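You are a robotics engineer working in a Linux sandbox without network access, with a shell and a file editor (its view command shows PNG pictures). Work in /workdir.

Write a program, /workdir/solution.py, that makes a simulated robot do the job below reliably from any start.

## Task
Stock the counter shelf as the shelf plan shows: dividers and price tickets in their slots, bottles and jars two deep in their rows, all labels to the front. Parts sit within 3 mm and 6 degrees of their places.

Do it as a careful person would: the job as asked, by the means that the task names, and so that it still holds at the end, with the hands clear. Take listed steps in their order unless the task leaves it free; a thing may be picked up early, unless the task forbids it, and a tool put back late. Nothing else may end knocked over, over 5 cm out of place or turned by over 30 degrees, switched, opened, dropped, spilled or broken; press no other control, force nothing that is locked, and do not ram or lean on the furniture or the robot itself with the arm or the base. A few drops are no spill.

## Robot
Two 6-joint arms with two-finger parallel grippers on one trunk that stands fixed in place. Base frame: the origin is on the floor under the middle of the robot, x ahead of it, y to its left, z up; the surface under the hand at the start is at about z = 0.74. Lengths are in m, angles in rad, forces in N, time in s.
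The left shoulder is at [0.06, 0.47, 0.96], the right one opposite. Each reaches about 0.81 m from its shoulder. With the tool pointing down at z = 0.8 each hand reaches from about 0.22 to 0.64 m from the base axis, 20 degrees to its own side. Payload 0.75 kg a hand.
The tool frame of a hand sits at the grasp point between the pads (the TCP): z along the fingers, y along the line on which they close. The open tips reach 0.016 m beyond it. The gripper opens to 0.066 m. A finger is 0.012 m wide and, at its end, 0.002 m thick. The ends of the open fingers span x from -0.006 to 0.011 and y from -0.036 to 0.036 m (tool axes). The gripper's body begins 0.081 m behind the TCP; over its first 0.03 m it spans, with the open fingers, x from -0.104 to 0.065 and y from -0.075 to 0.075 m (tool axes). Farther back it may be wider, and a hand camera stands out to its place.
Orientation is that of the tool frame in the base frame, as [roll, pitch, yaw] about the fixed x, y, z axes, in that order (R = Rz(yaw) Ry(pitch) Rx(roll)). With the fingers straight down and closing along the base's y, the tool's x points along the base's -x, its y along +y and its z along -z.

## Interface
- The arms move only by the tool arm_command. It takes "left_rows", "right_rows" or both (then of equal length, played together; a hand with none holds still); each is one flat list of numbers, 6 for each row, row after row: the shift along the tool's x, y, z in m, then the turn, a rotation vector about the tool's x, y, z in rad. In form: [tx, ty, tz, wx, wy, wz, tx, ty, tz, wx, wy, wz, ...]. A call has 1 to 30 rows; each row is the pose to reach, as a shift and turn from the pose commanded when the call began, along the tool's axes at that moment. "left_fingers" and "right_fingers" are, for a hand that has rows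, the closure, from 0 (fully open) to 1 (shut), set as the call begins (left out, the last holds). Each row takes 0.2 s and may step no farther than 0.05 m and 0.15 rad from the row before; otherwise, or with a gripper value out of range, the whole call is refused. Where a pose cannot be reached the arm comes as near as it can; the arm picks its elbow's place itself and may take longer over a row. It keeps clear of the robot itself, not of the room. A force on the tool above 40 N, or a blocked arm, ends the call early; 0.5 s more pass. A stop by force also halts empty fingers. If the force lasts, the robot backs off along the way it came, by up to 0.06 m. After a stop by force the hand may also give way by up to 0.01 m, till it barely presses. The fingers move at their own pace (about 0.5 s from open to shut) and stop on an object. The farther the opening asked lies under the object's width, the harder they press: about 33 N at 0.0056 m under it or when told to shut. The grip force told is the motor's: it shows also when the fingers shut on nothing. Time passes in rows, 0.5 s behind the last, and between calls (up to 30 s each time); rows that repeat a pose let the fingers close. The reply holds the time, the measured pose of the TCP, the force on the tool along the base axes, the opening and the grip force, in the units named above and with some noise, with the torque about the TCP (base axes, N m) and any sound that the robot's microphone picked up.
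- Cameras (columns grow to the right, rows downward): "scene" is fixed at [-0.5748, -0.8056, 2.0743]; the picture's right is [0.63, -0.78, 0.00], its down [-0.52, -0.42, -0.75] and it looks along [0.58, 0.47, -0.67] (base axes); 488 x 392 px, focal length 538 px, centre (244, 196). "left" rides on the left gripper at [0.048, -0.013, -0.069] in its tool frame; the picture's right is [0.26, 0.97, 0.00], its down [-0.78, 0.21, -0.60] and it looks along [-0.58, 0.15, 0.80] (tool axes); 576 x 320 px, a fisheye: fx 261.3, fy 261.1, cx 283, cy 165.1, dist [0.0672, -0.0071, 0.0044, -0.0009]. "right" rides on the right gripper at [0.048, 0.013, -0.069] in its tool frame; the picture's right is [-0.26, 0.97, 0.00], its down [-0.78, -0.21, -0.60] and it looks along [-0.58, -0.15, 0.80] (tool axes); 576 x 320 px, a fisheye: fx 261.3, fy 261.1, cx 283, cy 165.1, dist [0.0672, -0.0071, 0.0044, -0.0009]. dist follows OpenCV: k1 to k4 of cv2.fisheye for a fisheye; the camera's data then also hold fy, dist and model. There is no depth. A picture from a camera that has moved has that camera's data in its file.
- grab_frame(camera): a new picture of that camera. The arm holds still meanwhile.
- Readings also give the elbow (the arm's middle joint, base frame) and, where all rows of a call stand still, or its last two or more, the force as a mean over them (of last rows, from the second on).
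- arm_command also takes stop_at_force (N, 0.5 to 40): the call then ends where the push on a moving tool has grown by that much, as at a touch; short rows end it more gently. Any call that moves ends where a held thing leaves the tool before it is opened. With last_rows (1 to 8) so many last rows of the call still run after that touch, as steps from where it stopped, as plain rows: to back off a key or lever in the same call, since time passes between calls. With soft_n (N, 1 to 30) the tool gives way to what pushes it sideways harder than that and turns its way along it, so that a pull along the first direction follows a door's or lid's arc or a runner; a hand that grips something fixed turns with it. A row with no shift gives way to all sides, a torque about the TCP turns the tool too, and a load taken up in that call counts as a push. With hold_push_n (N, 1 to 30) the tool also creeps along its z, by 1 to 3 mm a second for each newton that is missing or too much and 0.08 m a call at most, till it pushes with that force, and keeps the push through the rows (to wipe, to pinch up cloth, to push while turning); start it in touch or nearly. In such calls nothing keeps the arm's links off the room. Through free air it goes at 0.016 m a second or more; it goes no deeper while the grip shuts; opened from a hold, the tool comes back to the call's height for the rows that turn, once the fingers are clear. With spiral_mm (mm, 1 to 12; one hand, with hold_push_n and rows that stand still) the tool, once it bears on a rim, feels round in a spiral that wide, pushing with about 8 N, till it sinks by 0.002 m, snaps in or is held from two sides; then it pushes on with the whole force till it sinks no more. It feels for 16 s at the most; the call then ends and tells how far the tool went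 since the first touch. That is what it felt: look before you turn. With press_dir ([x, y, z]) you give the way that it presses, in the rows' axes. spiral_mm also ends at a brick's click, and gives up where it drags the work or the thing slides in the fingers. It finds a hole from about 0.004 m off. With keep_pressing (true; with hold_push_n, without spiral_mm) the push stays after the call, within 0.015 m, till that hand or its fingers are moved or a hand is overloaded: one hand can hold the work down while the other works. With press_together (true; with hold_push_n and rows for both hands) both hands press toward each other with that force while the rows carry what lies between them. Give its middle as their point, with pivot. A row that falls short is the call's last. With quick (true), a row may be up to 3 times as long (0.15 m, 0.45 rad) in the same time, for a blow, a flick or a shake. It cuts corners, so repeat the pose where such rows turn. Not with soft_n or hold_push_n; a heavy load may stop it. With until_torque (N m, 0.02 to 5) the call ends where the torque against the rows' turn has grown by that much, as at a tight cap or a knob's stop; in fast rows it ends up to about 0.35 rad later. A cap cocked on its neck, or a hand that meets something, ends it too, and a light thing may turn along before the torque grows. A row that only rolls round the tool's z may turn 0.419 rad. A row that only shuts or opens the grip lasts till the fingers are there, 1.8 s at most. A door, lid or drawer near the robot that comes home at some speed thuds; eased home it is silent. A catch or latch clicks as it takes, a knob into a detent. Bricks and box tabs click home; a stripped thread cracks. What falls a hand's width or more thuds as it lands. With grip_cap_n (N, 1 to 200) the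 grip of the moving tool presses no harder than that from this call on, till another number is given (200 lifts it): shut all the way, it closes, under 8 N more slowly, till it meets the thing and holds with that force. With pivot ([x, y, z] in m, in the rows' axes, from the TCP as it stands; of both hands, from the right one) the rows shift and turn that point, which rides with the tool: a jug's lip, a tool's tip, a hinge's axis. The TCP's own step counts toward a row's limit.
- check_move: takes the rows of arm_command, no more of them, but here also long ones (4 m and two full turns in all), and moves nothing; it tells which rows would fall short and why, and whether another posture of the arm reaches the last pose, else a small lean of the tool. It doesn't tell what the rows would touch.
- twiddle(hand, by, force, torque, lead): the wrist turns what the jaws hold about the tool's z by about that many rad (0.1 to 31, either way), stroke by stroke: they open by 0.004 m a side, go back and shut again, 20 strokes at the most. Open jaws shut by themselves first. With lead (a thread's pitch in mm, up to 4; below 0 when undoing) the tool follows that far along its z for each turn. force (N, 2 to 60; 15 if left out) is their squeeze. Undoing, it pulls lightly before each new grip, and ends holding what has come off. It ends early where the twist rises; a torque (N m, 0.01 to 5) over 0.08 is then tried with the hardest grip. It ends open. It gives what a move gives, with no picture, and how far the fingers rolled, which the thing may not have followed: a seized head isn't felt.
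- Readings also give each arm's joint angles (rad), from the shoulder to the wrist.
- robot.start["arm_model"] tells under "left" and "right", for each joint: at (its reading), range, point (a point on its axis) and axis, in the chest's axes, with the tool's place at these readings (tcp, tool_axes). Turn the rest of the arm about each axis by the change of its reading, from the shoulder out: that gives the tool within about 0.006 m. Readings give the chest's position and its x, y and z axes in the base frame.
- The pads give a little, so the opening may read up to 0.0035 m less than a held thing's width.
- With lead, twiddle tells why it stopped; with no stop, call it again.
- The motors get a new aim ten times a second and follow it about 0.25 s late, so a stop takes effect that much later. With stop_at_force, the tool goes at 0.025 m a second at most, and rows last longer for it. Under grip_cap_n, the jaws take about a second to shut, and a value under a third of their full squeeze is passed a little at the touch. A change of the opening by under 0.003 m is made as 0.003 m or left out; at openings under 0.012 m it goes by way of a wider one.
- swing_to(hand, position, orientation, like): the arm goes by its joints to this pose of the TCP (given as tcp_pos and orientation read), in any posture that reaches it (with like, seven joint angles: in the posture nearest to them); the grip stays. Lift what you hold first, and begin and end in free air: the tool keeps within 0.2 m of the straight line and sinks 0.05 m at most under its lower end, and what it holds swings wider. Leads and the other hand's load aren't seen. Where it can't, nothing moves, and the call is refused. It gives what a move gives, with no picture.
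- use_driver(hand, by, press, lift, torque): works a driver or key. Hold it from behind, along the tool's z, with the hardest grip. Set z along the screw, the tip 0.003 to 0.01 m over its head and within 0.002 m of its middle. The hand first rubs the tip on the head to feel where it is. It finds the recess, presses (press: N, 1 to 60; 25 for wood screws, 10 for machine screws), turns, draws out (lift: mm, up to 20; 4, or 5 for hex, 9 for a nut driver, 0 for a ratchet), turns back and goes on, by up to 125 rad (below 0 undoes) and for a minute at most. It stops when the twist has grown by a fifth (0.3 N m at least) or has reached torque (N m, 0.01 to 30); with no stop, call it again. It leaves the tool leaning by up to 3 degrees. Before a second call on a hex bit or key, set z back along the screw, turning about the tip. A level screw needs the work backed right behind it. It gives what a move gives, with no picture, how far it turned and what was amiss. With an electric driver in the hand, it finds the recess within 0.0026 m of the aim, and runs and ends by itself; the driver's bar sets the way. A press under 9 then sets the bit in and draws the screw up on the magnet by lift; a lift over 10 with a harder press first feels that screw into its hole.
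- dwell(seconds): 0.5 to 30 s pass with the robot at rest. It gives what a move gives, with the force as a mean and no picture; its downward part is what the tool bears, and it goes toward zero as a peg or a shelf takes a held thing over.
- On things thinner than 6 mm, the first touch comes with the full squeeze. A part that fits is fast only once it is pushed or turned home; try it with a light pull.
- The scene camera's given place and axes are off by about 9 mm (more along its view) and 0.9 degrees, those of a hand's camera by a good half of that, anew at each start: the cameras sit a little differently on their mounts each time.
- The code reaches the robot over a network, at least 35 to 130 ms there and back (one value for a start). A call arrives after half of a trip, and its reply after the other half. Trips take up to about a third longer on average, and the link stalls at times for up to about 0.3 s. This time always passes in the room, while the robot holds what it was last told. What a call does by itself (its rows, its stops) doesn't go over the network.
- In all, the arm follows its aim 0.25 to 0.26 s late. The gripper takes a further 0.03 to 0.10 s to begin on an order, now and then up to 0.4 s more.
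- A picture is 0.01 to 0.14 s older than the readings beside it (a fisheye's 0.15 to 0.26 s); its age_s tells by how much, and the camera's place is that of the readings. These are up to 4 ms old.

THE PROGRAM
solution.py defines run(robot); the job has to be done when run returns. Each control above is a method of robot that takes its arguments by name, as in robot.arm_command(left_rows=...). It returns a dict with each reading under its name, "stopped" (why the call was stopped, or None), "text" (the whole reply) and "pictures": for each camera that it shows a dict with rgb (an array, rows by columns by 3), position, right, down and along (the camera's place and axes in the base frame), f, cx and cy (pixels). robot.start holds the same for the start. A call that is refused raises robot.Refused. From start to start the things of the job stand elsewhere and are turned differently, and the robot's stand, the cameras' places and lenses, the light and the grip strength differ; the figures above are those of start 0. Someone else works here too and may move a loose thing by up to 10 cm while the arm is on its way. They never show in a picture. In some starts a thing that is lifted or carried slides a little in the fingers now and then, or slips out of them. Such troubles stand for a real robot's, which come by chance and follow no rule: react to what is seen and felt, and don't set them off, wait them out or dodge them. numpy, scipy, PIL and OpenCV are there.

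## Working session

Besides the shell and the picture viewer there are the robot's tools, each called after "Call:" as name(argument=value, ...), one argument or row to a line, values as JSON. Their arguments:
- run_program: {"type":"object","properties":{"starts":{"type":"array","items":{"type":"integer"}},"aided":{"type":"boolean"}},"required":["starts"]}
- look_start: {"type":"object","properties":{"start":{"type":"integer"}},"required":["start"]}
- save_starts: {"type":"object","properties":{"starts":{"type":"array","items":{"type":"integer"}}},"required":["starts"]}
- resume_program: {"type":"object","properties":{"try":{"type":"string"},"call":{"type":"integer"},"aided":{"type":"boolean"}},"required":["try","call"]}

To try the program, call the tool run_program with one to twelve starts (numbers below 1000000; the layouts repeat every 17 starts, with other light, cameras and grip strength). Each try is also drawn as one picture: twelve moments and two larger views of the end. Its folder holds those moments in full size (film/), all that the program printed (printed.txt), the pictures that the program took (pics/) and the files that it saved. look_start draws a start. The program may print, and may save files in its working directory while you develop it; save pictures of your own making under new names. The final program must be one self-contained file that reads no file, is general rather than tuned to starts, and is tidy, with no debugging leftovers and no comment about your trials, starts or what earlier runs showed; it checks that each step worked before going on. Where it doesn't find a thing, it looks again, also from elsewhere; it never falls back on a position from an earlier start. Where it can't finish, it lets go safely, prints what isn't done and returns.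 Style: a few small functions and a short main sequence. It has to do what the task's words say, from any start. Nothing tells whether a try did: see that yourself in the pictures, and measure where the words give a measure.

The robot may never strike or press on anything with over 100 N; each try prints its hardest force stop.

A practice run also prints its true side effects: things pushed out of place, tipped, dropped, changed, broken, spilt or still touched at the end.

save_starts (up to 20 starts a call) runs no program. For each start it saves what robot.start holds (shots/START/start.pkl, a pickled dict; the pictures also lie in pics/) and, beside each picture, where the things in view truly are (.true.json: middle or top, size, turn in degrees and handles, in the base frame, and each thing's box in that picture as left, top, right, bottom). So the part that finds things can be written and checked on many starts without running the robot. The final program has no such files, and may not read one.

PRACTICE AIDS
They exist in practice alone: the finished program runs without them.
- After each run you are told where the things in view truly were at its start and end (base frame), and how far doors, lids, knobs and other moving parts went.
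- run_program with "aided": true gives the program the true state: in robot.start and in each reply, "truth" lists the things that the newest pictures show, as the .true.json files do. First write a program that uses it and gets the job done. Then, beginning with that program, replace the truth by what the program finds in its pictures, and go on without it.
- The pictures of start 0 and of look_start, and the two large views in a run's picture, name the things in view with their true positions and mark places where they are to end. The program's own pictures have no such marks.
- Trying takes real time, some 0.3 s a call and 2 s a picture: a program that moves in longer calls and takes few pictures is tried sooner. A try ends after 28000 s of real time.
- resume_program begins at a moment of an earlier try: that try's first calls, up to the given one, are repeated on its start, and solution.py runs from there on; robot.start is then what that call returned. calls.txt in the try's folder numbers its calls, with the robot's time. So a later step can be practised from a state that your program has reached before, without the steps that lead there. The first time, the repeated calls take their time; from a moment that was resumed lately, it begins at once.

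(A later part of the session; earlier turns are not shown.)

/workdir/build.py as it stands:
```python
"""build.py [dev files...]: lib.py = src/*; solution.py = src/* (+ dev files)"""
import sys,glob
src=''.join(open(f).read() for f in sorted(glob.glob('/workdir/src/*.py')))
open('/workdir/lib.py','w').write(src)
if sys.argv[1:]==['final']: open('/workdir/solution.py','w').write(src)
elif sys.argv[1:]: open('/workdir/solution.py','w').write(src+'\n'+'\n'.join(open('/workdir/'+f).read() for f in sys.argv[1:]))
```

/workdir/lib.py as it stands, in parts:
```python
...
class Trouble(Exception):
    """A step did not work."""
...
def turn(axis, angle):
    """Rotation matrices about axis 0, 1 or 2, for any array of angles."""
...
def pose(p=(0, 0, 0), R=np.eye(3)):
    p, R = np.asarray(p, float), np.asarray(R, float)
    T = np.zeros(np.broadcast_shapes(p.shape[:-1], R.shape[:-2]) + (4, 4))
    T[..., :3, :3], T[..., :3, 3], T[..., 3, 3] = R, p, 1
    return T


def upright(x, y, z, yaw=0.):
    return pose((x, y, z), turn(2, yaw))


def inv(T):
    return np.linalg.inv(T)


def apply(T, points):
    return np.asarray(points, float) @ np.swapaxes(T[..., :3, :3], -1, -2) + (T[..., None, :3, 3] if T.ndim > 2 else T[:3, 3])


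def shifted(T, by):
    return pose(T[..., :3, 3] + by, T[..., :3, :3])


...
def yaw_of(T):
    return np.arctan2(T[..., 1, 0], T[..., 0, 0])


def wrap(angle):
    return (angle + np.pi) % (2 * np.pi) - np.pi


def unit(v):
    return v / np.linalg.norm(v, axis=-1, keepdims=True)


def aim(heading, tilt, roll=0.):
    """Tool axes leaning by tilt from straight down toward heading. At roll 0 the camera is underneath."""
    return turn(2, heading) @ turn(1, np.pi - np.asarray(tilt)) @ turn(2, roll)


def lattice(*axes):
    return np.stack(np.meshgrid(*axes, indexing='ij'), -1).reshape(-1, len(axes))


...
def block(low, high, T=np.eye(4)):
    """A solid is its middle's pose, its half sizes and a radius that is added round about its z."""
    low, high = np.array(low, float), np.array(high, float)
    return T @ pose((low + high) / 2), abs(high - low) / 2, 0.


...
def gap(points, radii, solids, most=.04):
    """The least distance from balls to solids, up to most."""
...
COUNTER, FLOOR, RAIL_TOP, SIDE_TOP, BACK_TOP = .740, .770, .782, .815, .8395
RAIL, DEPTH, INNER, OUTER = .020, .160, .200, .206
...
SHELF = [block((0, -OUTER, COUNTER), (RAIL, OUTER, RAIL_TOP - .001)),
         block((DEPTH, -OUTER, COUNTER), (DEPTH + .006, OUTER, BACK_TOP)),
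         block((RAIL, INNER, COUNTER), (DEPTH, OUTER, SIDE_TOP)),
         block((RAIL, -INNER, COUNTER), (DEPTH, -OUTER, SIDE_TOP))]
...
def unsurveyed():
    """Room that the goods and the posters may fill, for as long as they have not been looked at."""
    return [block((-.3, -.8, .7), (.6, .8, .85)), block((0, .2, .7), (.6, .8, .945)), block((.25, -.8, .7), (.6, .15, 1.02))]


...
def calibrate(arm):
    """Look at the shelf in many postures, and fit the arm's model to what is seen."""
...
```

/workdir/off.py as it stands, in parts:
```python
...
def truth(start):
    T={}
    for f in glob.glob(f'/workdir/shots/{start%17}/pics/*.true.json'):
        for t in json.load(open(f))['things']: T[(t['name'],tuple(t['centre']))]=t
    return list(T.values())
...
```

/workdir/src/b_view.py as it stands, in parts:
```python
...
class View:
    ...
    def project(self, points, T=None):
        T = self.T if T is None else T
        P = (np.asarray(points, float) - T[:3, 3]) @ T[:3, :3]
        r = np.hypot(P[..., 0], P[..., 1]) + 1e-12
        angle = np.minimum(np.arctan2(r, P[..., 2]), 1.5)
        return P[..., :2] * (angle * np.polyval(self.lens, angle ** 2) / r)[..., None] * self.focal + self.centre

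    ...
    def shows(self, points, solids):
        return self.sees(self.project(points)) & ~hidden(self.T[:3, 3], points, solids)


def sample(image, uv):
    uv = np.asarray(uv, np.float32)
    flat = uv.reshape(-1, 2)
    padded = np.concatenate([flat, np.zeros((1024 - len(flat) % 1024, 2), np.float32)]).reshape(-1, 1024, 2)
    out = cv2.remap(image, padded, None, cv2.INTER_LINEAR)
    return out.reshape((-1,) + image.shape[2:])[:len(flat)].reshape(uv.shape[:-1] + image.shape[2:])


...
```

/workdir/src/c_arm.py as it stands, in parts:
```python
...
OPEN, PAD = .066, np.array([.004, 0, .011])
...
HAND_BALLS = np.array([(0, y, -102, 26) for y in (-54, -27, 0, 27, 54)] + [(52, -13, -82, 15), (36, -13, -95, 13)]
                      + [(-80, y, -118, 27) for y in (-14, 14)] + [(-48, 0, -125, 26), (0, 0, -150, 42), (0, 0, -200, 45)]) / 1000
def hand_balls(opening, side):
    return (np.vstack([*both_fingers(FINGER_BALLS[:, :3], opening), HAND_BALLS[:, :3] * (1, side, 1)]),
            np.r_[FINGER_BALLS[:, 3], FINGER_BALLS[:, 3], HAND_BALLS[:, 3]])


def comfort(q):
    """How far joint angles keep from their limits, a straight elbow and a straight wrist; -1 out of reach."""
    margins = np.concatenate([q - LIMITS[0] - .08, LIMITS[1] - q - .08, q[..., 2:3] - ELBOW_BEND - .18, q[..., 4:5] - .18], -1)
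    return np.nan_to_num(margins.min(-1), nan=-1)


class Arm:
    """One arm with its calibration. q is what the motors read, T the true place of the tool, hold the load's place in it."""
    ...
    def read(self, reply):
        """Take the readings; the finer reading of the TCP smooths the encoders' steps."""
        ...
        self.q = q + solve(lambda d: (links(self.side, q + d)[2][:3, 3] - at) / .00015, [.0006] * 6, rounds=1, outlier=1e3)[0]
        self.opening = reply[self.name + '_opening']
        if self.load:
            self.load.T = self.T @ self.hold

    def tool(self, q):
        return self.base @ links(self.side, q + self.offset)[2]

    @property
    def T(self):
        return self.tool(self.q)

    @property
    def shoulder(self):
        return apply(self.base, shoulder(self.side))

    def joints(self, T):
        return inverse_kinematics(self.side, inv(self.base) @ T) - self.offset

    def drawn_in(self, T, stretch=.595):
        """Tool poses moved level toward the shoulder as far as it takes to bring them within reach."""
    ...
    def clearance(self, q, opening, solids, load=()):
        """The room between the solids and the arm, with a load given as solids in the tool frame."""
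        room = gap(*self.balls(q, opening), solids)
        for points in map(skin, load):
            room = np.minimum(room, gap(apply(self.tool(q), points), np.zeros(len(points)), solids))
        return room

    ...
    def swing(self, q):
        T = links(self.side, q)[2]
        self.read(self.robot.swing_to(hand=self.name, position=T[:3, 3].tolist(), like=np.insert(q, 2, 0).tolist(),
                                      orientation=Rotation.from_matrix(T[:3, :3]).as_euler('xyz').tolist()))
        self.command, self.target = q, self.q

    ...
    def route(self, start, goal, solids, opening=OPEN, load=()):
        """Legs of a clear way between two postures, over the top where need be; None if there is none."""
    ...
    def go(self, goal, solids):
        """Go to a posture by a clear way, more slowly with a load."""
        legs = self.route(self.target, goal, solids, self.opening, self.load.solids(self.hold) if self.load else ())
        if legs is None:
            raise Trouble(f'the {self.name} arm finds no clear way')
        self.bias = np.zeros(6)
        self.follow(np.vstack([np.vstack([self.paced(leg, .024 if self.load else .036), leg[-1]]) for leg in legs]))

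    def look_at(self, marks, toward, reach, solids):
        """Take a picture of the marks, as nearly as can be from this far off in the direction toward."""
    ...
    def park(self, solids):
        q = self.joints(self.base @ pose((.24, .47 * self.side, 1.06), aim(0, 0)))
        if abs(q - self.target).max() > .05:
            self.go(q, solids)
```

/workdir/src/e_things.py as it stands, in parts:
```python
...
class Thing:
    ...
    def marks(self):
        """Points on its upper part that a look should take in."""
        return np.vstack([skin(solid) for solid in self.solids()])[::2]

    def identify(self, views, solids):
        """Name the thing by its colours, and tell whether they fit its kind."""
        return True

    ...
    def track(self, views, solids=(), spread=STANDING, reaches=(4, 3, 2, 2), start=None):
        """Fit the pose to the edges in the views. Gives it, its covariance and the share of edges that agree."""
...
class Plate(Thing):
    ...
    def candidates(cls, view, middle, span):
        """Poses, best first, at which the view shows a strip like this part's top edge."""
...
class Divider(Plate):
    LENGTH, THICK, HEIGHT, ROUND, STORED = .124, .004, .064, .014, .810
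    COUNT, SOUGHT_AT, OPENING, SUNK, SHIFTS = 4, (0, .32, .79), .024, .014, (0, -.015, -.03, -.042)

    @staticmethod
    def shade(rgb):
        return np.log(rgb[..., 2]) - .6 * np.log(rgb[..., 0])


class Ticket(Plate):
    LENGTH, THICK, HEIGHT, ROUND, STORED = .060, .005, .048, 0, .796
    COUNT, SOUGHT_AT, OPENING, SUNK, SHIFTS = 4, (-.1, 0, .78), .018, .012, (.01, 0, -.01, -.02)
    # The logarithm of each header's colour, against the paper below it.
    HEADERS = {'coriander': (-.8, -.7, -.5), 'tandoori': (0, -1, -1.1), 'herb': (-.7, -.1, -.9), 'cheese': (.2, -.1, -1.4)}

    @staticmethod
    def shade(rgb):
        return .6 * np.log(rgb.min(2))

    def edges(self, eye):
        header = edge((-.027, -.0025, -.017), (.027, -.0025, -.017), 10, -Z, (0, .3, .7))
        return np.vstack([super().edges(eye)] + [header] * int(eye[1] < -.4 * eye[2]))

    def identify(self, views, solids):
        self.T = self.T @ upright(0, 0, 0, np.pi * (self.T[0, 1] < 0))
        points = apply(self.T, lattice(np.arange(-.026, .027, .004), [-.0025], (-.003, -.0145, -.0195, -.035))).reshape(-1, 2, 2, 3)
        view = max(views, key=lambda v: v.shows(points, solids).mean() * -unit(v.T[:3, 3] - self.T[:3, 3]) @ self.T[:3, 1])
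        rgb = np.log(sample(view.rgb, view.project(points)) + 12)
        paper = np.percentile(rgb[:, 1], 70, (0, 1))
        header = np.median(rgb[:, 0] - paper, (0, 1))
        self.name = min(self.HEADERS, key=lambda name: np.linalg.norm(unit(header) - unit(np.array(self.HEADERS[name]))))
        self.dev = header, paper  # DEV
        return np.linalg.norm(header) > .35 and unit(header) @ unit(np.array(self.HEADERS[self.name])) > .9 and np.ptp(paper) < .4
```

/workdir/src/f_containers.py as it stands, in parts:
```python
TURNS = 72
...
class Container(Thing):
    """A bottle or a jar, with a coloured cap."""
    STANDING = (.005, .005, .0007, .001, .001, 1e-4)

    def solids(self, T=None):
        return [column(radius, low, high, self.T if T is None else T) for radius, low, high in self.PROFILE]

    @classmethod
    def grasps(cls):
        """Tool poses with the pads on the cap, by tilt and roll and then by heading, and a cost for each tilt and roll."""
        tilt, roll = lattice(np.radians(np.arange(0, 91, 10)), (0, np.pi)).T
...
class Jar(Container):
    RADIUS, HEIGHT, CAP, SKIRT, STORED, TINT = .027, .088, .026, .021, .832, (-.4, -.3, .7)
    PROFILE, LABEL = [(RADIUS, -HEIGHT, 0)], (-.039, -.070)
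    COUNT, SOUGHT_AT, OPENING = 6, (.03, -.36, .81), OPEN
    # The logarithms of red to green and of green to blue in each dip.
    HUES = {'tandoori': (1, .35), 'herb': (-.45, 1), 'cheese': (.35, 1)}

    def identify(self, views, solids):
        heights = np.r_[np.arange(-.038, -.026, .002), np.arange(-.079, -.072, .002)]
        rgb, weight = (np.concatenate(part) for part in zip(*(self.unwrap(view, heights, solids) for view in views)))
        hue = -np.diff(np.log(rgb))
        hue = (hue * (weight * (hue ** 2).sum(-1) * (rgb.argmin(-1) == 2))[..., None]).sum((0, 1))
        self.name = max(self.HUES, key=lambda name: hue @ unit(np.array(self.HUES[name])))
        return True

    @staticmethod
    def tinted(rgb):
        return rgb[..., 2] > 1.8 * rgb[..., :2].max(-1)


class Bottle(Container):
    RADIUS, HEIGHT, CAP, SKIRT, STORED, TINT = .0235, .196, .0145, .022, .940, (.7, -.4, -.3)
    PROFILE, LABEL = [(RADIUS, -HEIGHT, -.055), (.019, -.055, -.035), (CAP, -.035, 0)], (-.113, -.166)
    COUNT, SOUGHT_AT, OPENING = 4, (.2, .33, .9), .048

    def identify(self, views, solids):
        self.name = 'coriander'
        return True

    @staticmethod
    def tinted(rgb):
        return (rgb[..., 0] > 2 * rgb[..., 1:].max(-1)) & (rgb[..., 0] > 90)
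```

```bash
cd /workdir && cat > src/g_scene.py <<'E'
# ---------------------------------------------------------------- the scene

FIXTURES = SHELF + [block((-.3, -.8, .7), (.6, .8, FLOOR)), block((.25, -.8, .7), (.6, .15, 1.02))]
UNDERFOOT = SHELF + [block((-.3, -.8, .7), (.6, .8, .759)), block((0, -OUTER, .7), (DEPTH, OUTER, FLOOR))]


def on_shelf(T):
    return -.012 < T[0, 3] < DEPTH + .02 and abs(T[1, 3]) < OUTER + .012


class Scene:
    """The two arms and the goods that have been found."""

    def __init__(self, robot):
        self.arms, self.things = (Arm(robot, 'left'), Arm(robot, 'right')), []

    def other(self, arm):
        return self.arms[arm is self.arms[0]]

    def nearest(self, point):
        return min(self.arms, key=lambda arm: np.linalg.norm(arm.shoulder - point))

    def goods(self, but=None):
        return [solid for thing in self.things if thing is not but for solid in thing.solids()]

    def obstacles(self, arm, but=None):
        """All that the arm has to keep clear of."""
        return FIXTURES + self.goods(but or arm.load) + self.other(arm).solids()

    def screens(self, thing):
        """All that may hide a thing from a camera."""
        return UNDERFOOT + self.goods(thing) + [solid for arm in self.arms for solid in arm.solids()[:-len(HAND_BALLS)]]

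    def prepare(self):
        """Lift both hands clear, and calibrate one arm after the other."""
        for arm in self.arms:
            arm.swing(arm.joints(shifted(arm.T, Z * max(1.06 - arm.T[2, 3], 0))))
        for arm in self.arms:
            arm.swing(arm.joints(arm.home))
        for arm in self.arms:
            calibrate(arm)
            arm.park(unsurveyed())

    def park(self, *arms):
        for arm in arms or self.arms:
            arm.park(self.obstacles(arm))

    def sort_out(self, kind, views, count):
        """Of all that looks like this kind in any of the views, the ones that hold up best in all of them."""
        known, found = UNDERFOOT + self.goods(), []
        for view in views:
            for T in kind.candidates(view, np.array(kind.SOUGHT_AT), .26):
                if not on_shelf(T) and len(found) < 30 and all(np.linalg.norm(T[:3, 3] - thing.T[:3, 3]) > .01 for thing in found):
                    found.append(kind(T))
        shares = {}
        for thing in found:
            thing.T, _, shares[thing] = thing.track(views, known, reaches=(6, 4, 3, 2))
        out = []
        for thing in sorted(found, key=shares.get, reverse=True):
            others = [solid for other in out for solid in other.solids()]
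            if (len(out) < count and shares[thing] > .55 and thing.identify(views, known + others)
                    and gap(thing.marks(), np.zeros(len(thing.marks())), others) > .004):
                out.append(thing)
        return out

    def survey(self, kind):
        """Find the things of this kind that are not on the shelf, from as many sides as it takes."""
        self.things = [thing for thing in self.things if not isinstance(thing, kind) or on_shelf(thing.T)]
        count = kind.COUNT - sum(isinstance(thing, kind) for thing in self.things)
        middle, views, found = np.array(kind.SOUGHT_AT), [], []
        for toward in kind.SEEN_FROM:
            arm = self.nearest(middle + .1 * np.array(toward))
            self.park(self.other(arm))
            views.append(arm.look_at(middle[None], toward, .3, self.obstacles(arm) + unsurveyed()))
            found = self.sort_out(kind, views, count)
            if len(found) == count and len(views) > 1:
                break
            if found:
                middle = (middle + 2 * np.mean([thing.T[:3, 3] for thing in found], 0)) / 3
        self.things += found


E
python3 - <<'E'
s=open('/workdir/src/c_arm.py').read()
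s=s.replace("""        q = self.joints(self.base @ pose((.24, .47 * self.side, 1.06), aim(0, 0)))
        if abs(q - self.target).max() > .05:
            self.go(q, solids)
""","""        if abs(self.joints(self.home) - self.target).max() > .2:
            self.go(self.joints(self.home), solids)
""").replace("""    def joints(self, T):""","""    @property
    def home(self):
        return self.base @ pose((.24, .47 * self.side, 1.06), aim(0, 0))

    def joints(self, T):""")
open('/workdir/src/c_arm.py','w').write(s)
s=open('/workdir/src/e_things.py').read()
s=s.replace("(0, -.015, -.03, -.042)\n","(0, -.015, -.03, -.042)\n    SEEN_FROM = (-.3, -.3, 1), (-.6, .4, 1), (0, -.6, 1), (-1, 0, 1), (0, .3, 1)\n")
s=s.replace("(.01, 0, -.01, -.02)\n","(.01, 0, -.01, -.02)\n    SEEN_FROM = (-.7, -.2, 1), (-.7, .2, 1), (-.4, -.5, 1), (-.4, .5, 1), (-1, 0, .8)\n")
old=s[s.index("        points = apply(self.T, lattice(np.arange(-.026"):s.index("        self.name = min(self.HEADERS")]
s=s.replace(old,'''        points = apply(self.T, lattice(np.arange(-.027, .028, .002), [-.0025], (-.004, -.009, -.014, -.021, -.028, -.035))).reshape(-1, 2, 3, 3)
        view = max(views, key=lambda v: v.shows(points, solids).mean() * -unit(v.T[:3, 3] - self.T[:3, 3]) @ self.T[:3, 1])
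        header, paper = np.log(sample(view.rgb, view.project(points)) + 12).swapaxes(0, 1).reshape(2, -1, 3)
        paper = np.percentile(paper, 80, 0)
        header = np.median(header[np.argsort(header.min(1))[:len(header) // 3]], 0) - paper + 1e-6
''')
open('/workdir/src/e_things.py','w').write(s)
s=open('/workdir/src/f_containers.py').read()
s=s.replace("(.03, -.36, .81), OPEN\n","(.03, -.36, .81), OPEN\n    SEEN_FROM = (-.5, .3, 1), (-.4, -.6, 1), (-1, 0, 1), (0, 0, 1), (0, .7, 1)\n")
s=s.replace("(.2, .33, .9), .048\n","(.2, .33, .9), .048\n    SEEN_FROM = (-.6, -.3, 1), (-1, .4, .8), (-.7, -.7, .7), (-.2, 0, 1), (-1, 0, .5)\n")
open('/workdir/src/f_containers.py','w').write(s)
E
cat > src/h_plan.py <<'E'
# ---------------------------------------------------------------- choosing grasps

HOVER = .025
PLACES = {name: [upright(x, y, FLOOR + kind.HEIGHT, -np.pi / 2) for x in (.125, .055) for y in lanes] for name, kind, lanes in
          [('coriander', Bottle, (.08, .16)), ('tandoori', Jar, [0]), ('herb', Jar, [-.08]), ('cheese', Jar, [-.16])]}


def backed_off(T):
    """The tool's pose before it takes a thing and after it has left it."""
    return shifted(T, .02 * Z - .042 * T[..., :3, 2])


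def usable(kind, grasps):
    """Which grasps keep the hand itself off the thing."""
    out = True
    for side in (1, -1):
        points, radii = hand_balls(kind.OPENING, side)
        out = out & (gap(apply(grasps, points), radii, kind(np.eye(4)).solids()) > .003)
    return out


def ease(arm, T, opening, solids):
    """How well the arm can take or leave a thing with each of these tool poses: 1 at ease, 0 or less not at all."""
    q = arm.joints(np.array([T, backed_off(T), shifted(T, Z * (HOVER + .01))]))
    out = np.minimum((comfort(q).min(0) + .03) / .25, 1)
    for posture, width in (q[0], opening), (q[1], opening):
        fit = out > 0
        out[fit] = np.minimum(out[fit], (arm.clearance(posture[fit], width, solids) - .002) / .01)
    return out


def strain(score):
    return np.where(score > 0, (1 - np.minimum(score, 1)) ** 2, np.inf)


def lifted(thing, T):
    """A thing's pose once it is drawn clear of what it stood in."""
    return shifted(T, Z * (HOVER + thing.SUNK))


def can_carry(scene, arm, thing, grasp, goal):
    return arm.route(*arm.joints(np.array([lifted(thing, thing.T), lifted(thing, goal)]) @ grasp), FIXTURES + scene.goods(thing),
                     thing.OPENING, thing.solids(inv(grasp))) is not None


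def plan_container(scene, thing, goal):
    """The arm, the grasp and the place for a container's next move. Where one move cannot turn the label far enough,
    it is set down on the way, where it stood or on a free place of the shelf."""
    grasps, costs = thing.grasps()
    costs = np.where(usable(type(thing), grasps[:, 0]), costs, np.inf)[:, None]
    solids, step = FIXTURES + scene.goods(thing), 2 * np.pi / TURNS
    needed = wrap(yaw_of(goal) - yaw_of(thing.T))
    steps = round(needed / step)
    rolled = (np.arange(TURNS)[:, None] + np.arange(TURNS)) % TURNS
    free = [(*T[:2, 3], FLOOR + thing.HEIGHT) for places in PLACES.values() for T in places]
    free = [p for p in free if gap(np.array([p]) - .05 * Z, np.array([thing.RADIUS]), scene.goods(thing)) > .005 and np.linalg.norm(p - goal[:3, 3]) > .01]
    start = upright(*thing.T[:3, 3], steps * step - needed)

    def strains(T):
        return np.array([strain(ease(arm, T @ grasps, thing.OPENING, solids)) + costs for arm in scene.arms], np.float32)

    def moves(a, b):
        """Costs by turn, arm, tilt and roll, and heading."""
        return 1 + a + np.moveaxis(b[..., rolled], 2, 0)

    first, places, there = strains(start), [], []
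    for more in [goal[:3, 3]], [thing.T[:3, 3], *free[-4:]]:
        places, there = places + more, there + [strains(pose(p)) for p in more]
        hops = np.array([[moves(a, b).min((1, 2, 3)) for b in there] for a in there])
        to_go = np.full((len(places), TURNS), np.inf)
        to_go[0, 0] = 0
        for _ in range(5):
            to_go = np.minimum(to_go, (hops[..., None] + to_go[:, rolled[-np.arange(TURNS)]]).min((1, 2)))
        total = np.array([moves(first, b) + rest[(steps - np.arange(TURNS)) % TURNS, None, None, None] for b, rest in zip(there, to_go)])
        for _ in range(12):
            place, by, hand, k, heading = np.unravel_index(total.argmin(), total.shape)
            if total.min() > (2.3 if len(places) == 1 else 99):
                break
            grasp = inv(thing.T) @ start @ grasps[k, heading]
            target = upright(*places[place], yaw_of(goal) + (by - steps) * step)
            if can_carry(scene, scene.arms[hand], thing, grasp, target):
                return scene.arms[hand], grasp, target
            total[place, :, hand, k, np.arange(heading - 2, heading + 3) % TURNS] = np.inf
    raise Trouble(f'no hand can bring the {thing} to its place')


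def entry(thing, slot, hold, depth, inset, dip):
    """The tool's pose that dips a plate's nearer lower corner this deep into a slot, inset from the slot's end. Gives the corner, too."""
    near = np.sign(hold[2, 0] + 1e-9) * -1
    corner = np.array([near * thing.LENGTH / 2, 0, -thing.HEIGHT])
    tilted = pose(corner + (-near * inset, 0, thing.SUNK - depth), turn(1, near * dip / thing.LENGTH)) @ pose(-corner)
    return slot @ tilted @ inv(hold), apply(hold, corner)


def slot_strain(scene, arm, thing, slot, grasps):
    solids = FIXTURES + scene.goods(thing)
    entering = np.array([entry(thing, slot, inv(grasp), 0, .003, thing.DIP)[0] for grasp in grasps])
    return strain(np.minimum(*(ease(arm, T, thing.OPENING, solids) for T in (slot @ grasps, entering))))


def meeting_place(scene):
    """Where a plate goes from one hand to the other, in free air between the shoulders."""
    return upright(*(scene.arms[0].shoulder + scene.arms[1].shoulder)[:2] / 2 + (.27, 0), .95, -np.pi / 2)


def plan_taking(scene, giver, q, thing, T, placing):
    """The cost and the grasp with which the other hand best takes a plate at T from the giver in the posture q."""
    grasps, costs = placing
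    total = costs + strain(ease(scene.other(giver), T @ grasps, thing.OPENING, giver.solids(q, thing.OPENING)))
    return total.min(initial=np.inf), grasps[total.argmin()] if len(grasps) else None


def placing_grasps(scene, arm, thing, slots):
    """The grasps with which this arm can put a plate into its slot, either way round that is given, and their costs."""
    grasps, costs = thing.grasps()
    costs = np.where(usable(type(thing), grasps), costs, np.inf) + np.min([slot_strain(scene, arm, thing, slot, grasps) for slot in slots], 0)
    return grasps[costs < np.inf], costs[costs < np.inf]


def plan_plate(scene, thing, slots):
    """The arm and the grasp with which to pick a plate up, for its slot or for passing it to the other hand."""
    solids, meeting, options = FIXTURES + scene.goods(thing), meeting_place(scene), []
    placing = {arm: placing_grasps(scene, arm, thing, slots) for arm in scene.arms}
    for arm, (grasps, costs) in placing.items():
        options += zip(costs + strain(ease(arm, thing.T @ grasps, thing.OPENING, solids)), [arm] * len(grasps), grasps)
    if min([option[0] for option in options], default=np.inf) > 1:
        grasps, costs = thing.grasps()
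        for arm in scene.arms:
            giving = np.where(usable(type(thing), grasps), costs, np.inf) + sum(strain(ease(arm, T @ grasps, thing.OPENING, solids)) for T in (thing.T, meeting))
            for k in np.argsort(giving)[:min(40, (giving < np.inf).sum())]:
                taking = plan_taking(scene, arm, arm.joints(meeting @ grasps[k]), thing, meeting, placing[scene.other(arm)])[0]
                options.append((.6 + giving[k] + taking, arm, grasps[k]))
    cost, arm, grasp = min(options, key=lambda option: option[0], default=(np.inf, None, None))
    if cost == np.inf:
        raise Trouble(f'no hand can bring the {thing} to its slot')
    return arm, grasp


E
sed -i 's/    SEEN_FROM = (-.3, -.3, 1), (-.6, .4, 1)/    DIP = .010\n&/; s/    SEEN_FROM = (-.7, -.2, 1), (-.7, .2, 1)/    DIP = .007\n&/' src/e_things.py
sed -i 's/    STANDING = (.005, .005, .0007, .001, .001, 1e-4)/    STANDING, SUNK = (.005, .005, .0007, .001, .001, 1e-4), 0/' src/f_containers.py
python3 build.py && python3 - <<'E'
import sys;sys.path.insert(0,'/workdir')
from off import *
for s in range(17):
    t=truth(s);print(s,len(t),[ (x['name'][:4],x['centre'][:2],x['yaw']) for x in t if 'jar' in x['name']] if s<2 else '')
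E
```

```text
0 16 [('herb', [0.382, -0.296], -136.0), ('tand', [0.359, -0.377], -91.0), ('chee', [0.464, -0.319], -66.0), ('herb', [0.441, -0.4], -101.0)]
1 16 [('herb', [0.36, -0.272], -126.0), ('tand', [0.352, -0.355], -81.0), ('chee', [0.445, -0.281], -56.0), ('herb', [0.436, -0.364], -91.0)]
2 16 
3 16 
4 16 
5 16 
6 16 
7 16 
8 16 
9 16 
10 16 
11 16 
12 16 
13 16 
14 16 
15 16 
16 16 
```

```bash
cd /workdir && ls -la . src dev tmp runs 2>/dev/null | head -150 && wc -l src/*.py
```

```text
.:
total 204
drwxr-xr-x  9 agent agent  4096 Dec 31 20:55 .
drwxr-xr-x 22 root  root   4096 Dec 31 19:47 ..
-rw-r--r--  1 agent agent   412 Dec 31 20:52 build.py
-rw-r--r--  1 agent agent  2368 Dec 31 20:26 cam.py
drwxr-xr-x  2 agent agent  4096 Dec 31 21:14 dev
-rw-r--r--  1 agent agent  1110 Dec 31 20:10 ex1.py
-rw-r--r--  1 agent agent  2633 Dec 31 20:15 ex2.py
-rw-r--r--  1 agent agent  1246 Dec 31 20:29 ex3.py
-rw-r--r--  1 agent agent  1041 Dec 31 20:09 kin.py
-rw-r--r--  1 agent agent 68466 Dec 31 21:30 lib.py
-rw-r--r--  1 agent agent  4044 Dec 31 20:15 mlib.py
-rw-r--r--  1 agent agent   765 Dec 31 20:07 mont.py
-rw-r--r--  1 agent agent  3066 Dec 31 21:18 off.py
drwxr-xr-x  2 agent agent  4096 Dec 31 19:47 pics
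-rw-r--r--  1 agent agent   948 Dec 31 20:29 plot.py
drwxr-xr-x 28 agent agent  4096 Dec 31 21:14 runs
drwxr-xr-x 19 agent agent  4096 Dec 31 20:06 shots
-rw-r--r--  1 agent agent 46315 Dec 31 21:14 solution.py
drwxr-xr-x  2 agent agent  4096 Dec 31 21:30 src
drwxr-xr-x  3 agent agent  4096 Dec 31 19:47 start0
drwxr-xr-x  2 agent agent  4096 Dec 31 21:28 tmp
-rw-r--r--  1 agent agent  6470 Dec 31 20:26 vis.py

dev:
total 28
drwxr-xr-x 2 agent agent 4096 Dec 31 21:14 .
drwxr-xr-x 9 agent agent 4096 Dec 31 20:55 ..
-rw-r--r-- 1 agent agent  932 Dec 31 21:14 common.py
-rw-r--r-- 1 agent agent 2885 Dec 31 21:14 div1.py
-rw-r--r-- 1 agent agent 1528 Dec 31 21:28 rec.py
-rw-r--r-- 1 agent agent  961 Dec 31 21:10 settle1.py
-rw-r--r-- 1 agent agent 1534 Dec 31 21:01 survey.py

runs:
total 112
drwxr-xr-x 28 agent agent 4096 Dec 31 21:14 .
drwxr-xr-x  9 agent agent 4096 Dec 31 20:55 ..
drwxr-xr-x  3 agent agent 4096 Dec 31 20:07 002_start1
drwxr-xr-x  4 agent agent 4096 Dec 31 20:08 003_start0
drwxr-xr-x  4 agent agent 4096 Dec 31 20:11 004_start0
drwxr-xr-x  4 agent agent 4096 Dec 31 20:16 005_start0
drwxr-xr-x  4 agent agent 4096 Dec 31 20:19 005_start11
drwxr-xr-x  4 agent agent 4096 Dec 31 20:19 005_start2
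drwxr-xr-x  4 agent agent 4096 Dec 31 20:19 005_start3
drwxr-xr-x  4 agent agent 4096 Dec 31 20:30 006_start0
drwxr-xr-x  4 agent agent 4096 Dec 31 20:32 006_start3
drwxr-xr-x  4 agent agent 4096 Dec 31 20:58 007_start19
drwxr-xr-x  4 agent agent 4096 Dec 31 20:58 007_start20
drwxr-xr-x  4 agent agent 4096 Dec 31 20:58 007_start28
drwxr-xr-x  4 agent agent 4096 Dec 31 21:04 008_start17
drwxr-xr-x  4 agent agent 4096 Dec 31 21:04 008_start18
drwxr-xr-x  4 agent agent 4096 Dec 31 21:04 008_start21
drwxr-xr-x  4 agent agent 4096 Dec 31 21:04 008_start22
drwxr-xr-x  4 agent agent 4096 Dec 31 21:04 008_start24
drwxr-xr-x  4 agent agent 4096 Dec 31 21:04 008_start26
drwxr-xr-x  4 agent agent 4096 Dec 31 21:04 008_start27
drwxr-xr-x  4 agent agent 4096 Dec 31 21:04 008_start30
drwxr-xr-x  4 agent agent 4096 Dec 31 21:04 008_start31
drwxr-xr-x  4 agent agent 4096 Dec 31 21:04 008_start33
drwxr-xr-x  4 agent agent 4096 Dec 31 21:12 009_start0
drwxr-xr-x  4 agent agent 4096 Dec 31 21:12 009_start2
drwxr-xr-x  4 agent agent 4096 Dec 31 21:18 010_start0
drwxr-xr-x  4 agent agent 4096 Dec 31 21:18 010_start3

src:
total 92
drwxr-xr-x 2 agent agent  4096 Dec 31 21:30 .
drwxr-xr-x 9 agent agent  4096 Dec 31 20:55 ..
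-rw-r--r-- 1 agent agent  7415 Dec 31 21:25 a_geometry.py
-rw-r--r-- 1 agent agent  5890 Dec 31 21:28 b_view.py
-rw-r--r-- 1 agent agent 12903 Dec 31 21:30 c_arm.py
-rw-r--r-- 1 agent agent 10956 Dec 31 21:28 d_shelf.py
-rw-r--r-- 1 agent agent  8681 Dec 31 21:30 e_things.py
-rw-r--r-- 1 agent agent  4409 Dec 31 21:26 f_aLabels.py
-rw-r--r-- 1 agent agent  7280 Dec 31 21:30 f_containers.py
-rw-r--r-- 1 agent agent  3666 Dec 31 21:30 g_scene.py
-rw-r--r-- 1 agent agent  7266 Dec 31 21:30 h_plan.py

tmp:
total 156456
drwxr-xr-x 2 agent agent      4096 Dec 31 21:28 .
drwxr-xr-x 9 agent agent      4096 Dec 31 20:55 ..
-rw-r--r-- 1 agent agent    791262 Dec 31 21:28 a.png
-rw-r--r-- 1 agent agent    868288 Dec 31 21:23 b.png
-rw-r--r-- 1 agent agent      3133 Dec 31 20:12 ba0.py
-rw-r--r-- 1 agent agent      1189 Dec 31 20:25 ba1.py
-rw-r--r-- 1 agent agent   3283576 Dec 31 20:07 c.png
-rw-r--r-- 1 agent agent 155112429 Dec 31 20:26 cal.pkl
-rw-r--r-- 1 agent agent      1650 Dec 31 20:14 coarse.py
-rw-r--r-- 1 agent agent     27767 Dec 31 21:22 cont.pkl
-rw-r--r-- 1 agent agent      2888 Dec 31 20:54 design.py
-rw-r--r-- 1 agent agent      1099 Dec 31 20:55 fake.py
-rw-r--r-- 1 agent agent      1837 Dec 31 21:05 feas.py
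-rw-r--r-- 1 agent agent      1527 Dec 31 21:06 feas2.py
-rw-r--r-- 1 agent agent      3016 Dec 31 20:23 fing.py
-rw-r--r-- 1 agent agent      2059 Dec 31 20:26 kfit.py
-rw-r--r-- 1 agent agent       689 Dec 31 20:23 kn.py
-rw-r--r-- 1 agent agent      1144 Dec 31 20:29 lag.py
-rw-r--r-- 1 agent agent      1453 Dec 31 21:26 mklabels.py
-rw-r--r-- 1 agent agent      3119 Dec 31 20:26 mounts.pkl
-rw-r--r-- 1 agent agent       788 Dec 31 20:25 o1
-rw-r--r-- 1 agent agent      1053 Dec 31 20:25 o2
-rw-r--r-- 1 agent agent       942 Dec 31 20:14 shelves.json
-rw-r--r-- 1 agent agent       831 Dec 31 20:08 t.py
-rw-r--r-- 1 agent agent      1352 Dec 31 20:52 t1.py
-rw-r--r-- 1 agent agent       957 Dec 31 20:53 t2.py
-rw-r--r-- 1 agent agent      1439 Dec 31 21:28 t3.py
-rw-r--r-- 1 agent agent       573 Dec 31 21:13 t4.py
-rw-r--r-- 1 agent agent      1119 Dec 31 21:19 t5.py
-rw-r--r-- 1 agent agent       697 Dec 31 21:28 t6.py
-rw-r--r-- 1 agent agent      1980 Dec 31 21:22 t7.py
-rw-r--r-- 1 agent agent      2096 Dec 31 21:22 t8.py
-rw-r--r-- 1 agent agent      1358 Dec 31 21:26 t9.py
-rw-r--r-- 1 agent agent      2517 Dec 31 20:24 track.py
  195 src/a_geometry.py
  119 src/b_view.py
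  237 src/c_arm.py
  197 src/d_shelf.py
  156 src/e_things.py
   42 src/f_aLabels.py
  134 src/f_containers.py
   82 src/g_scene.py
  138 src/h_plan.py
 1300 total
```

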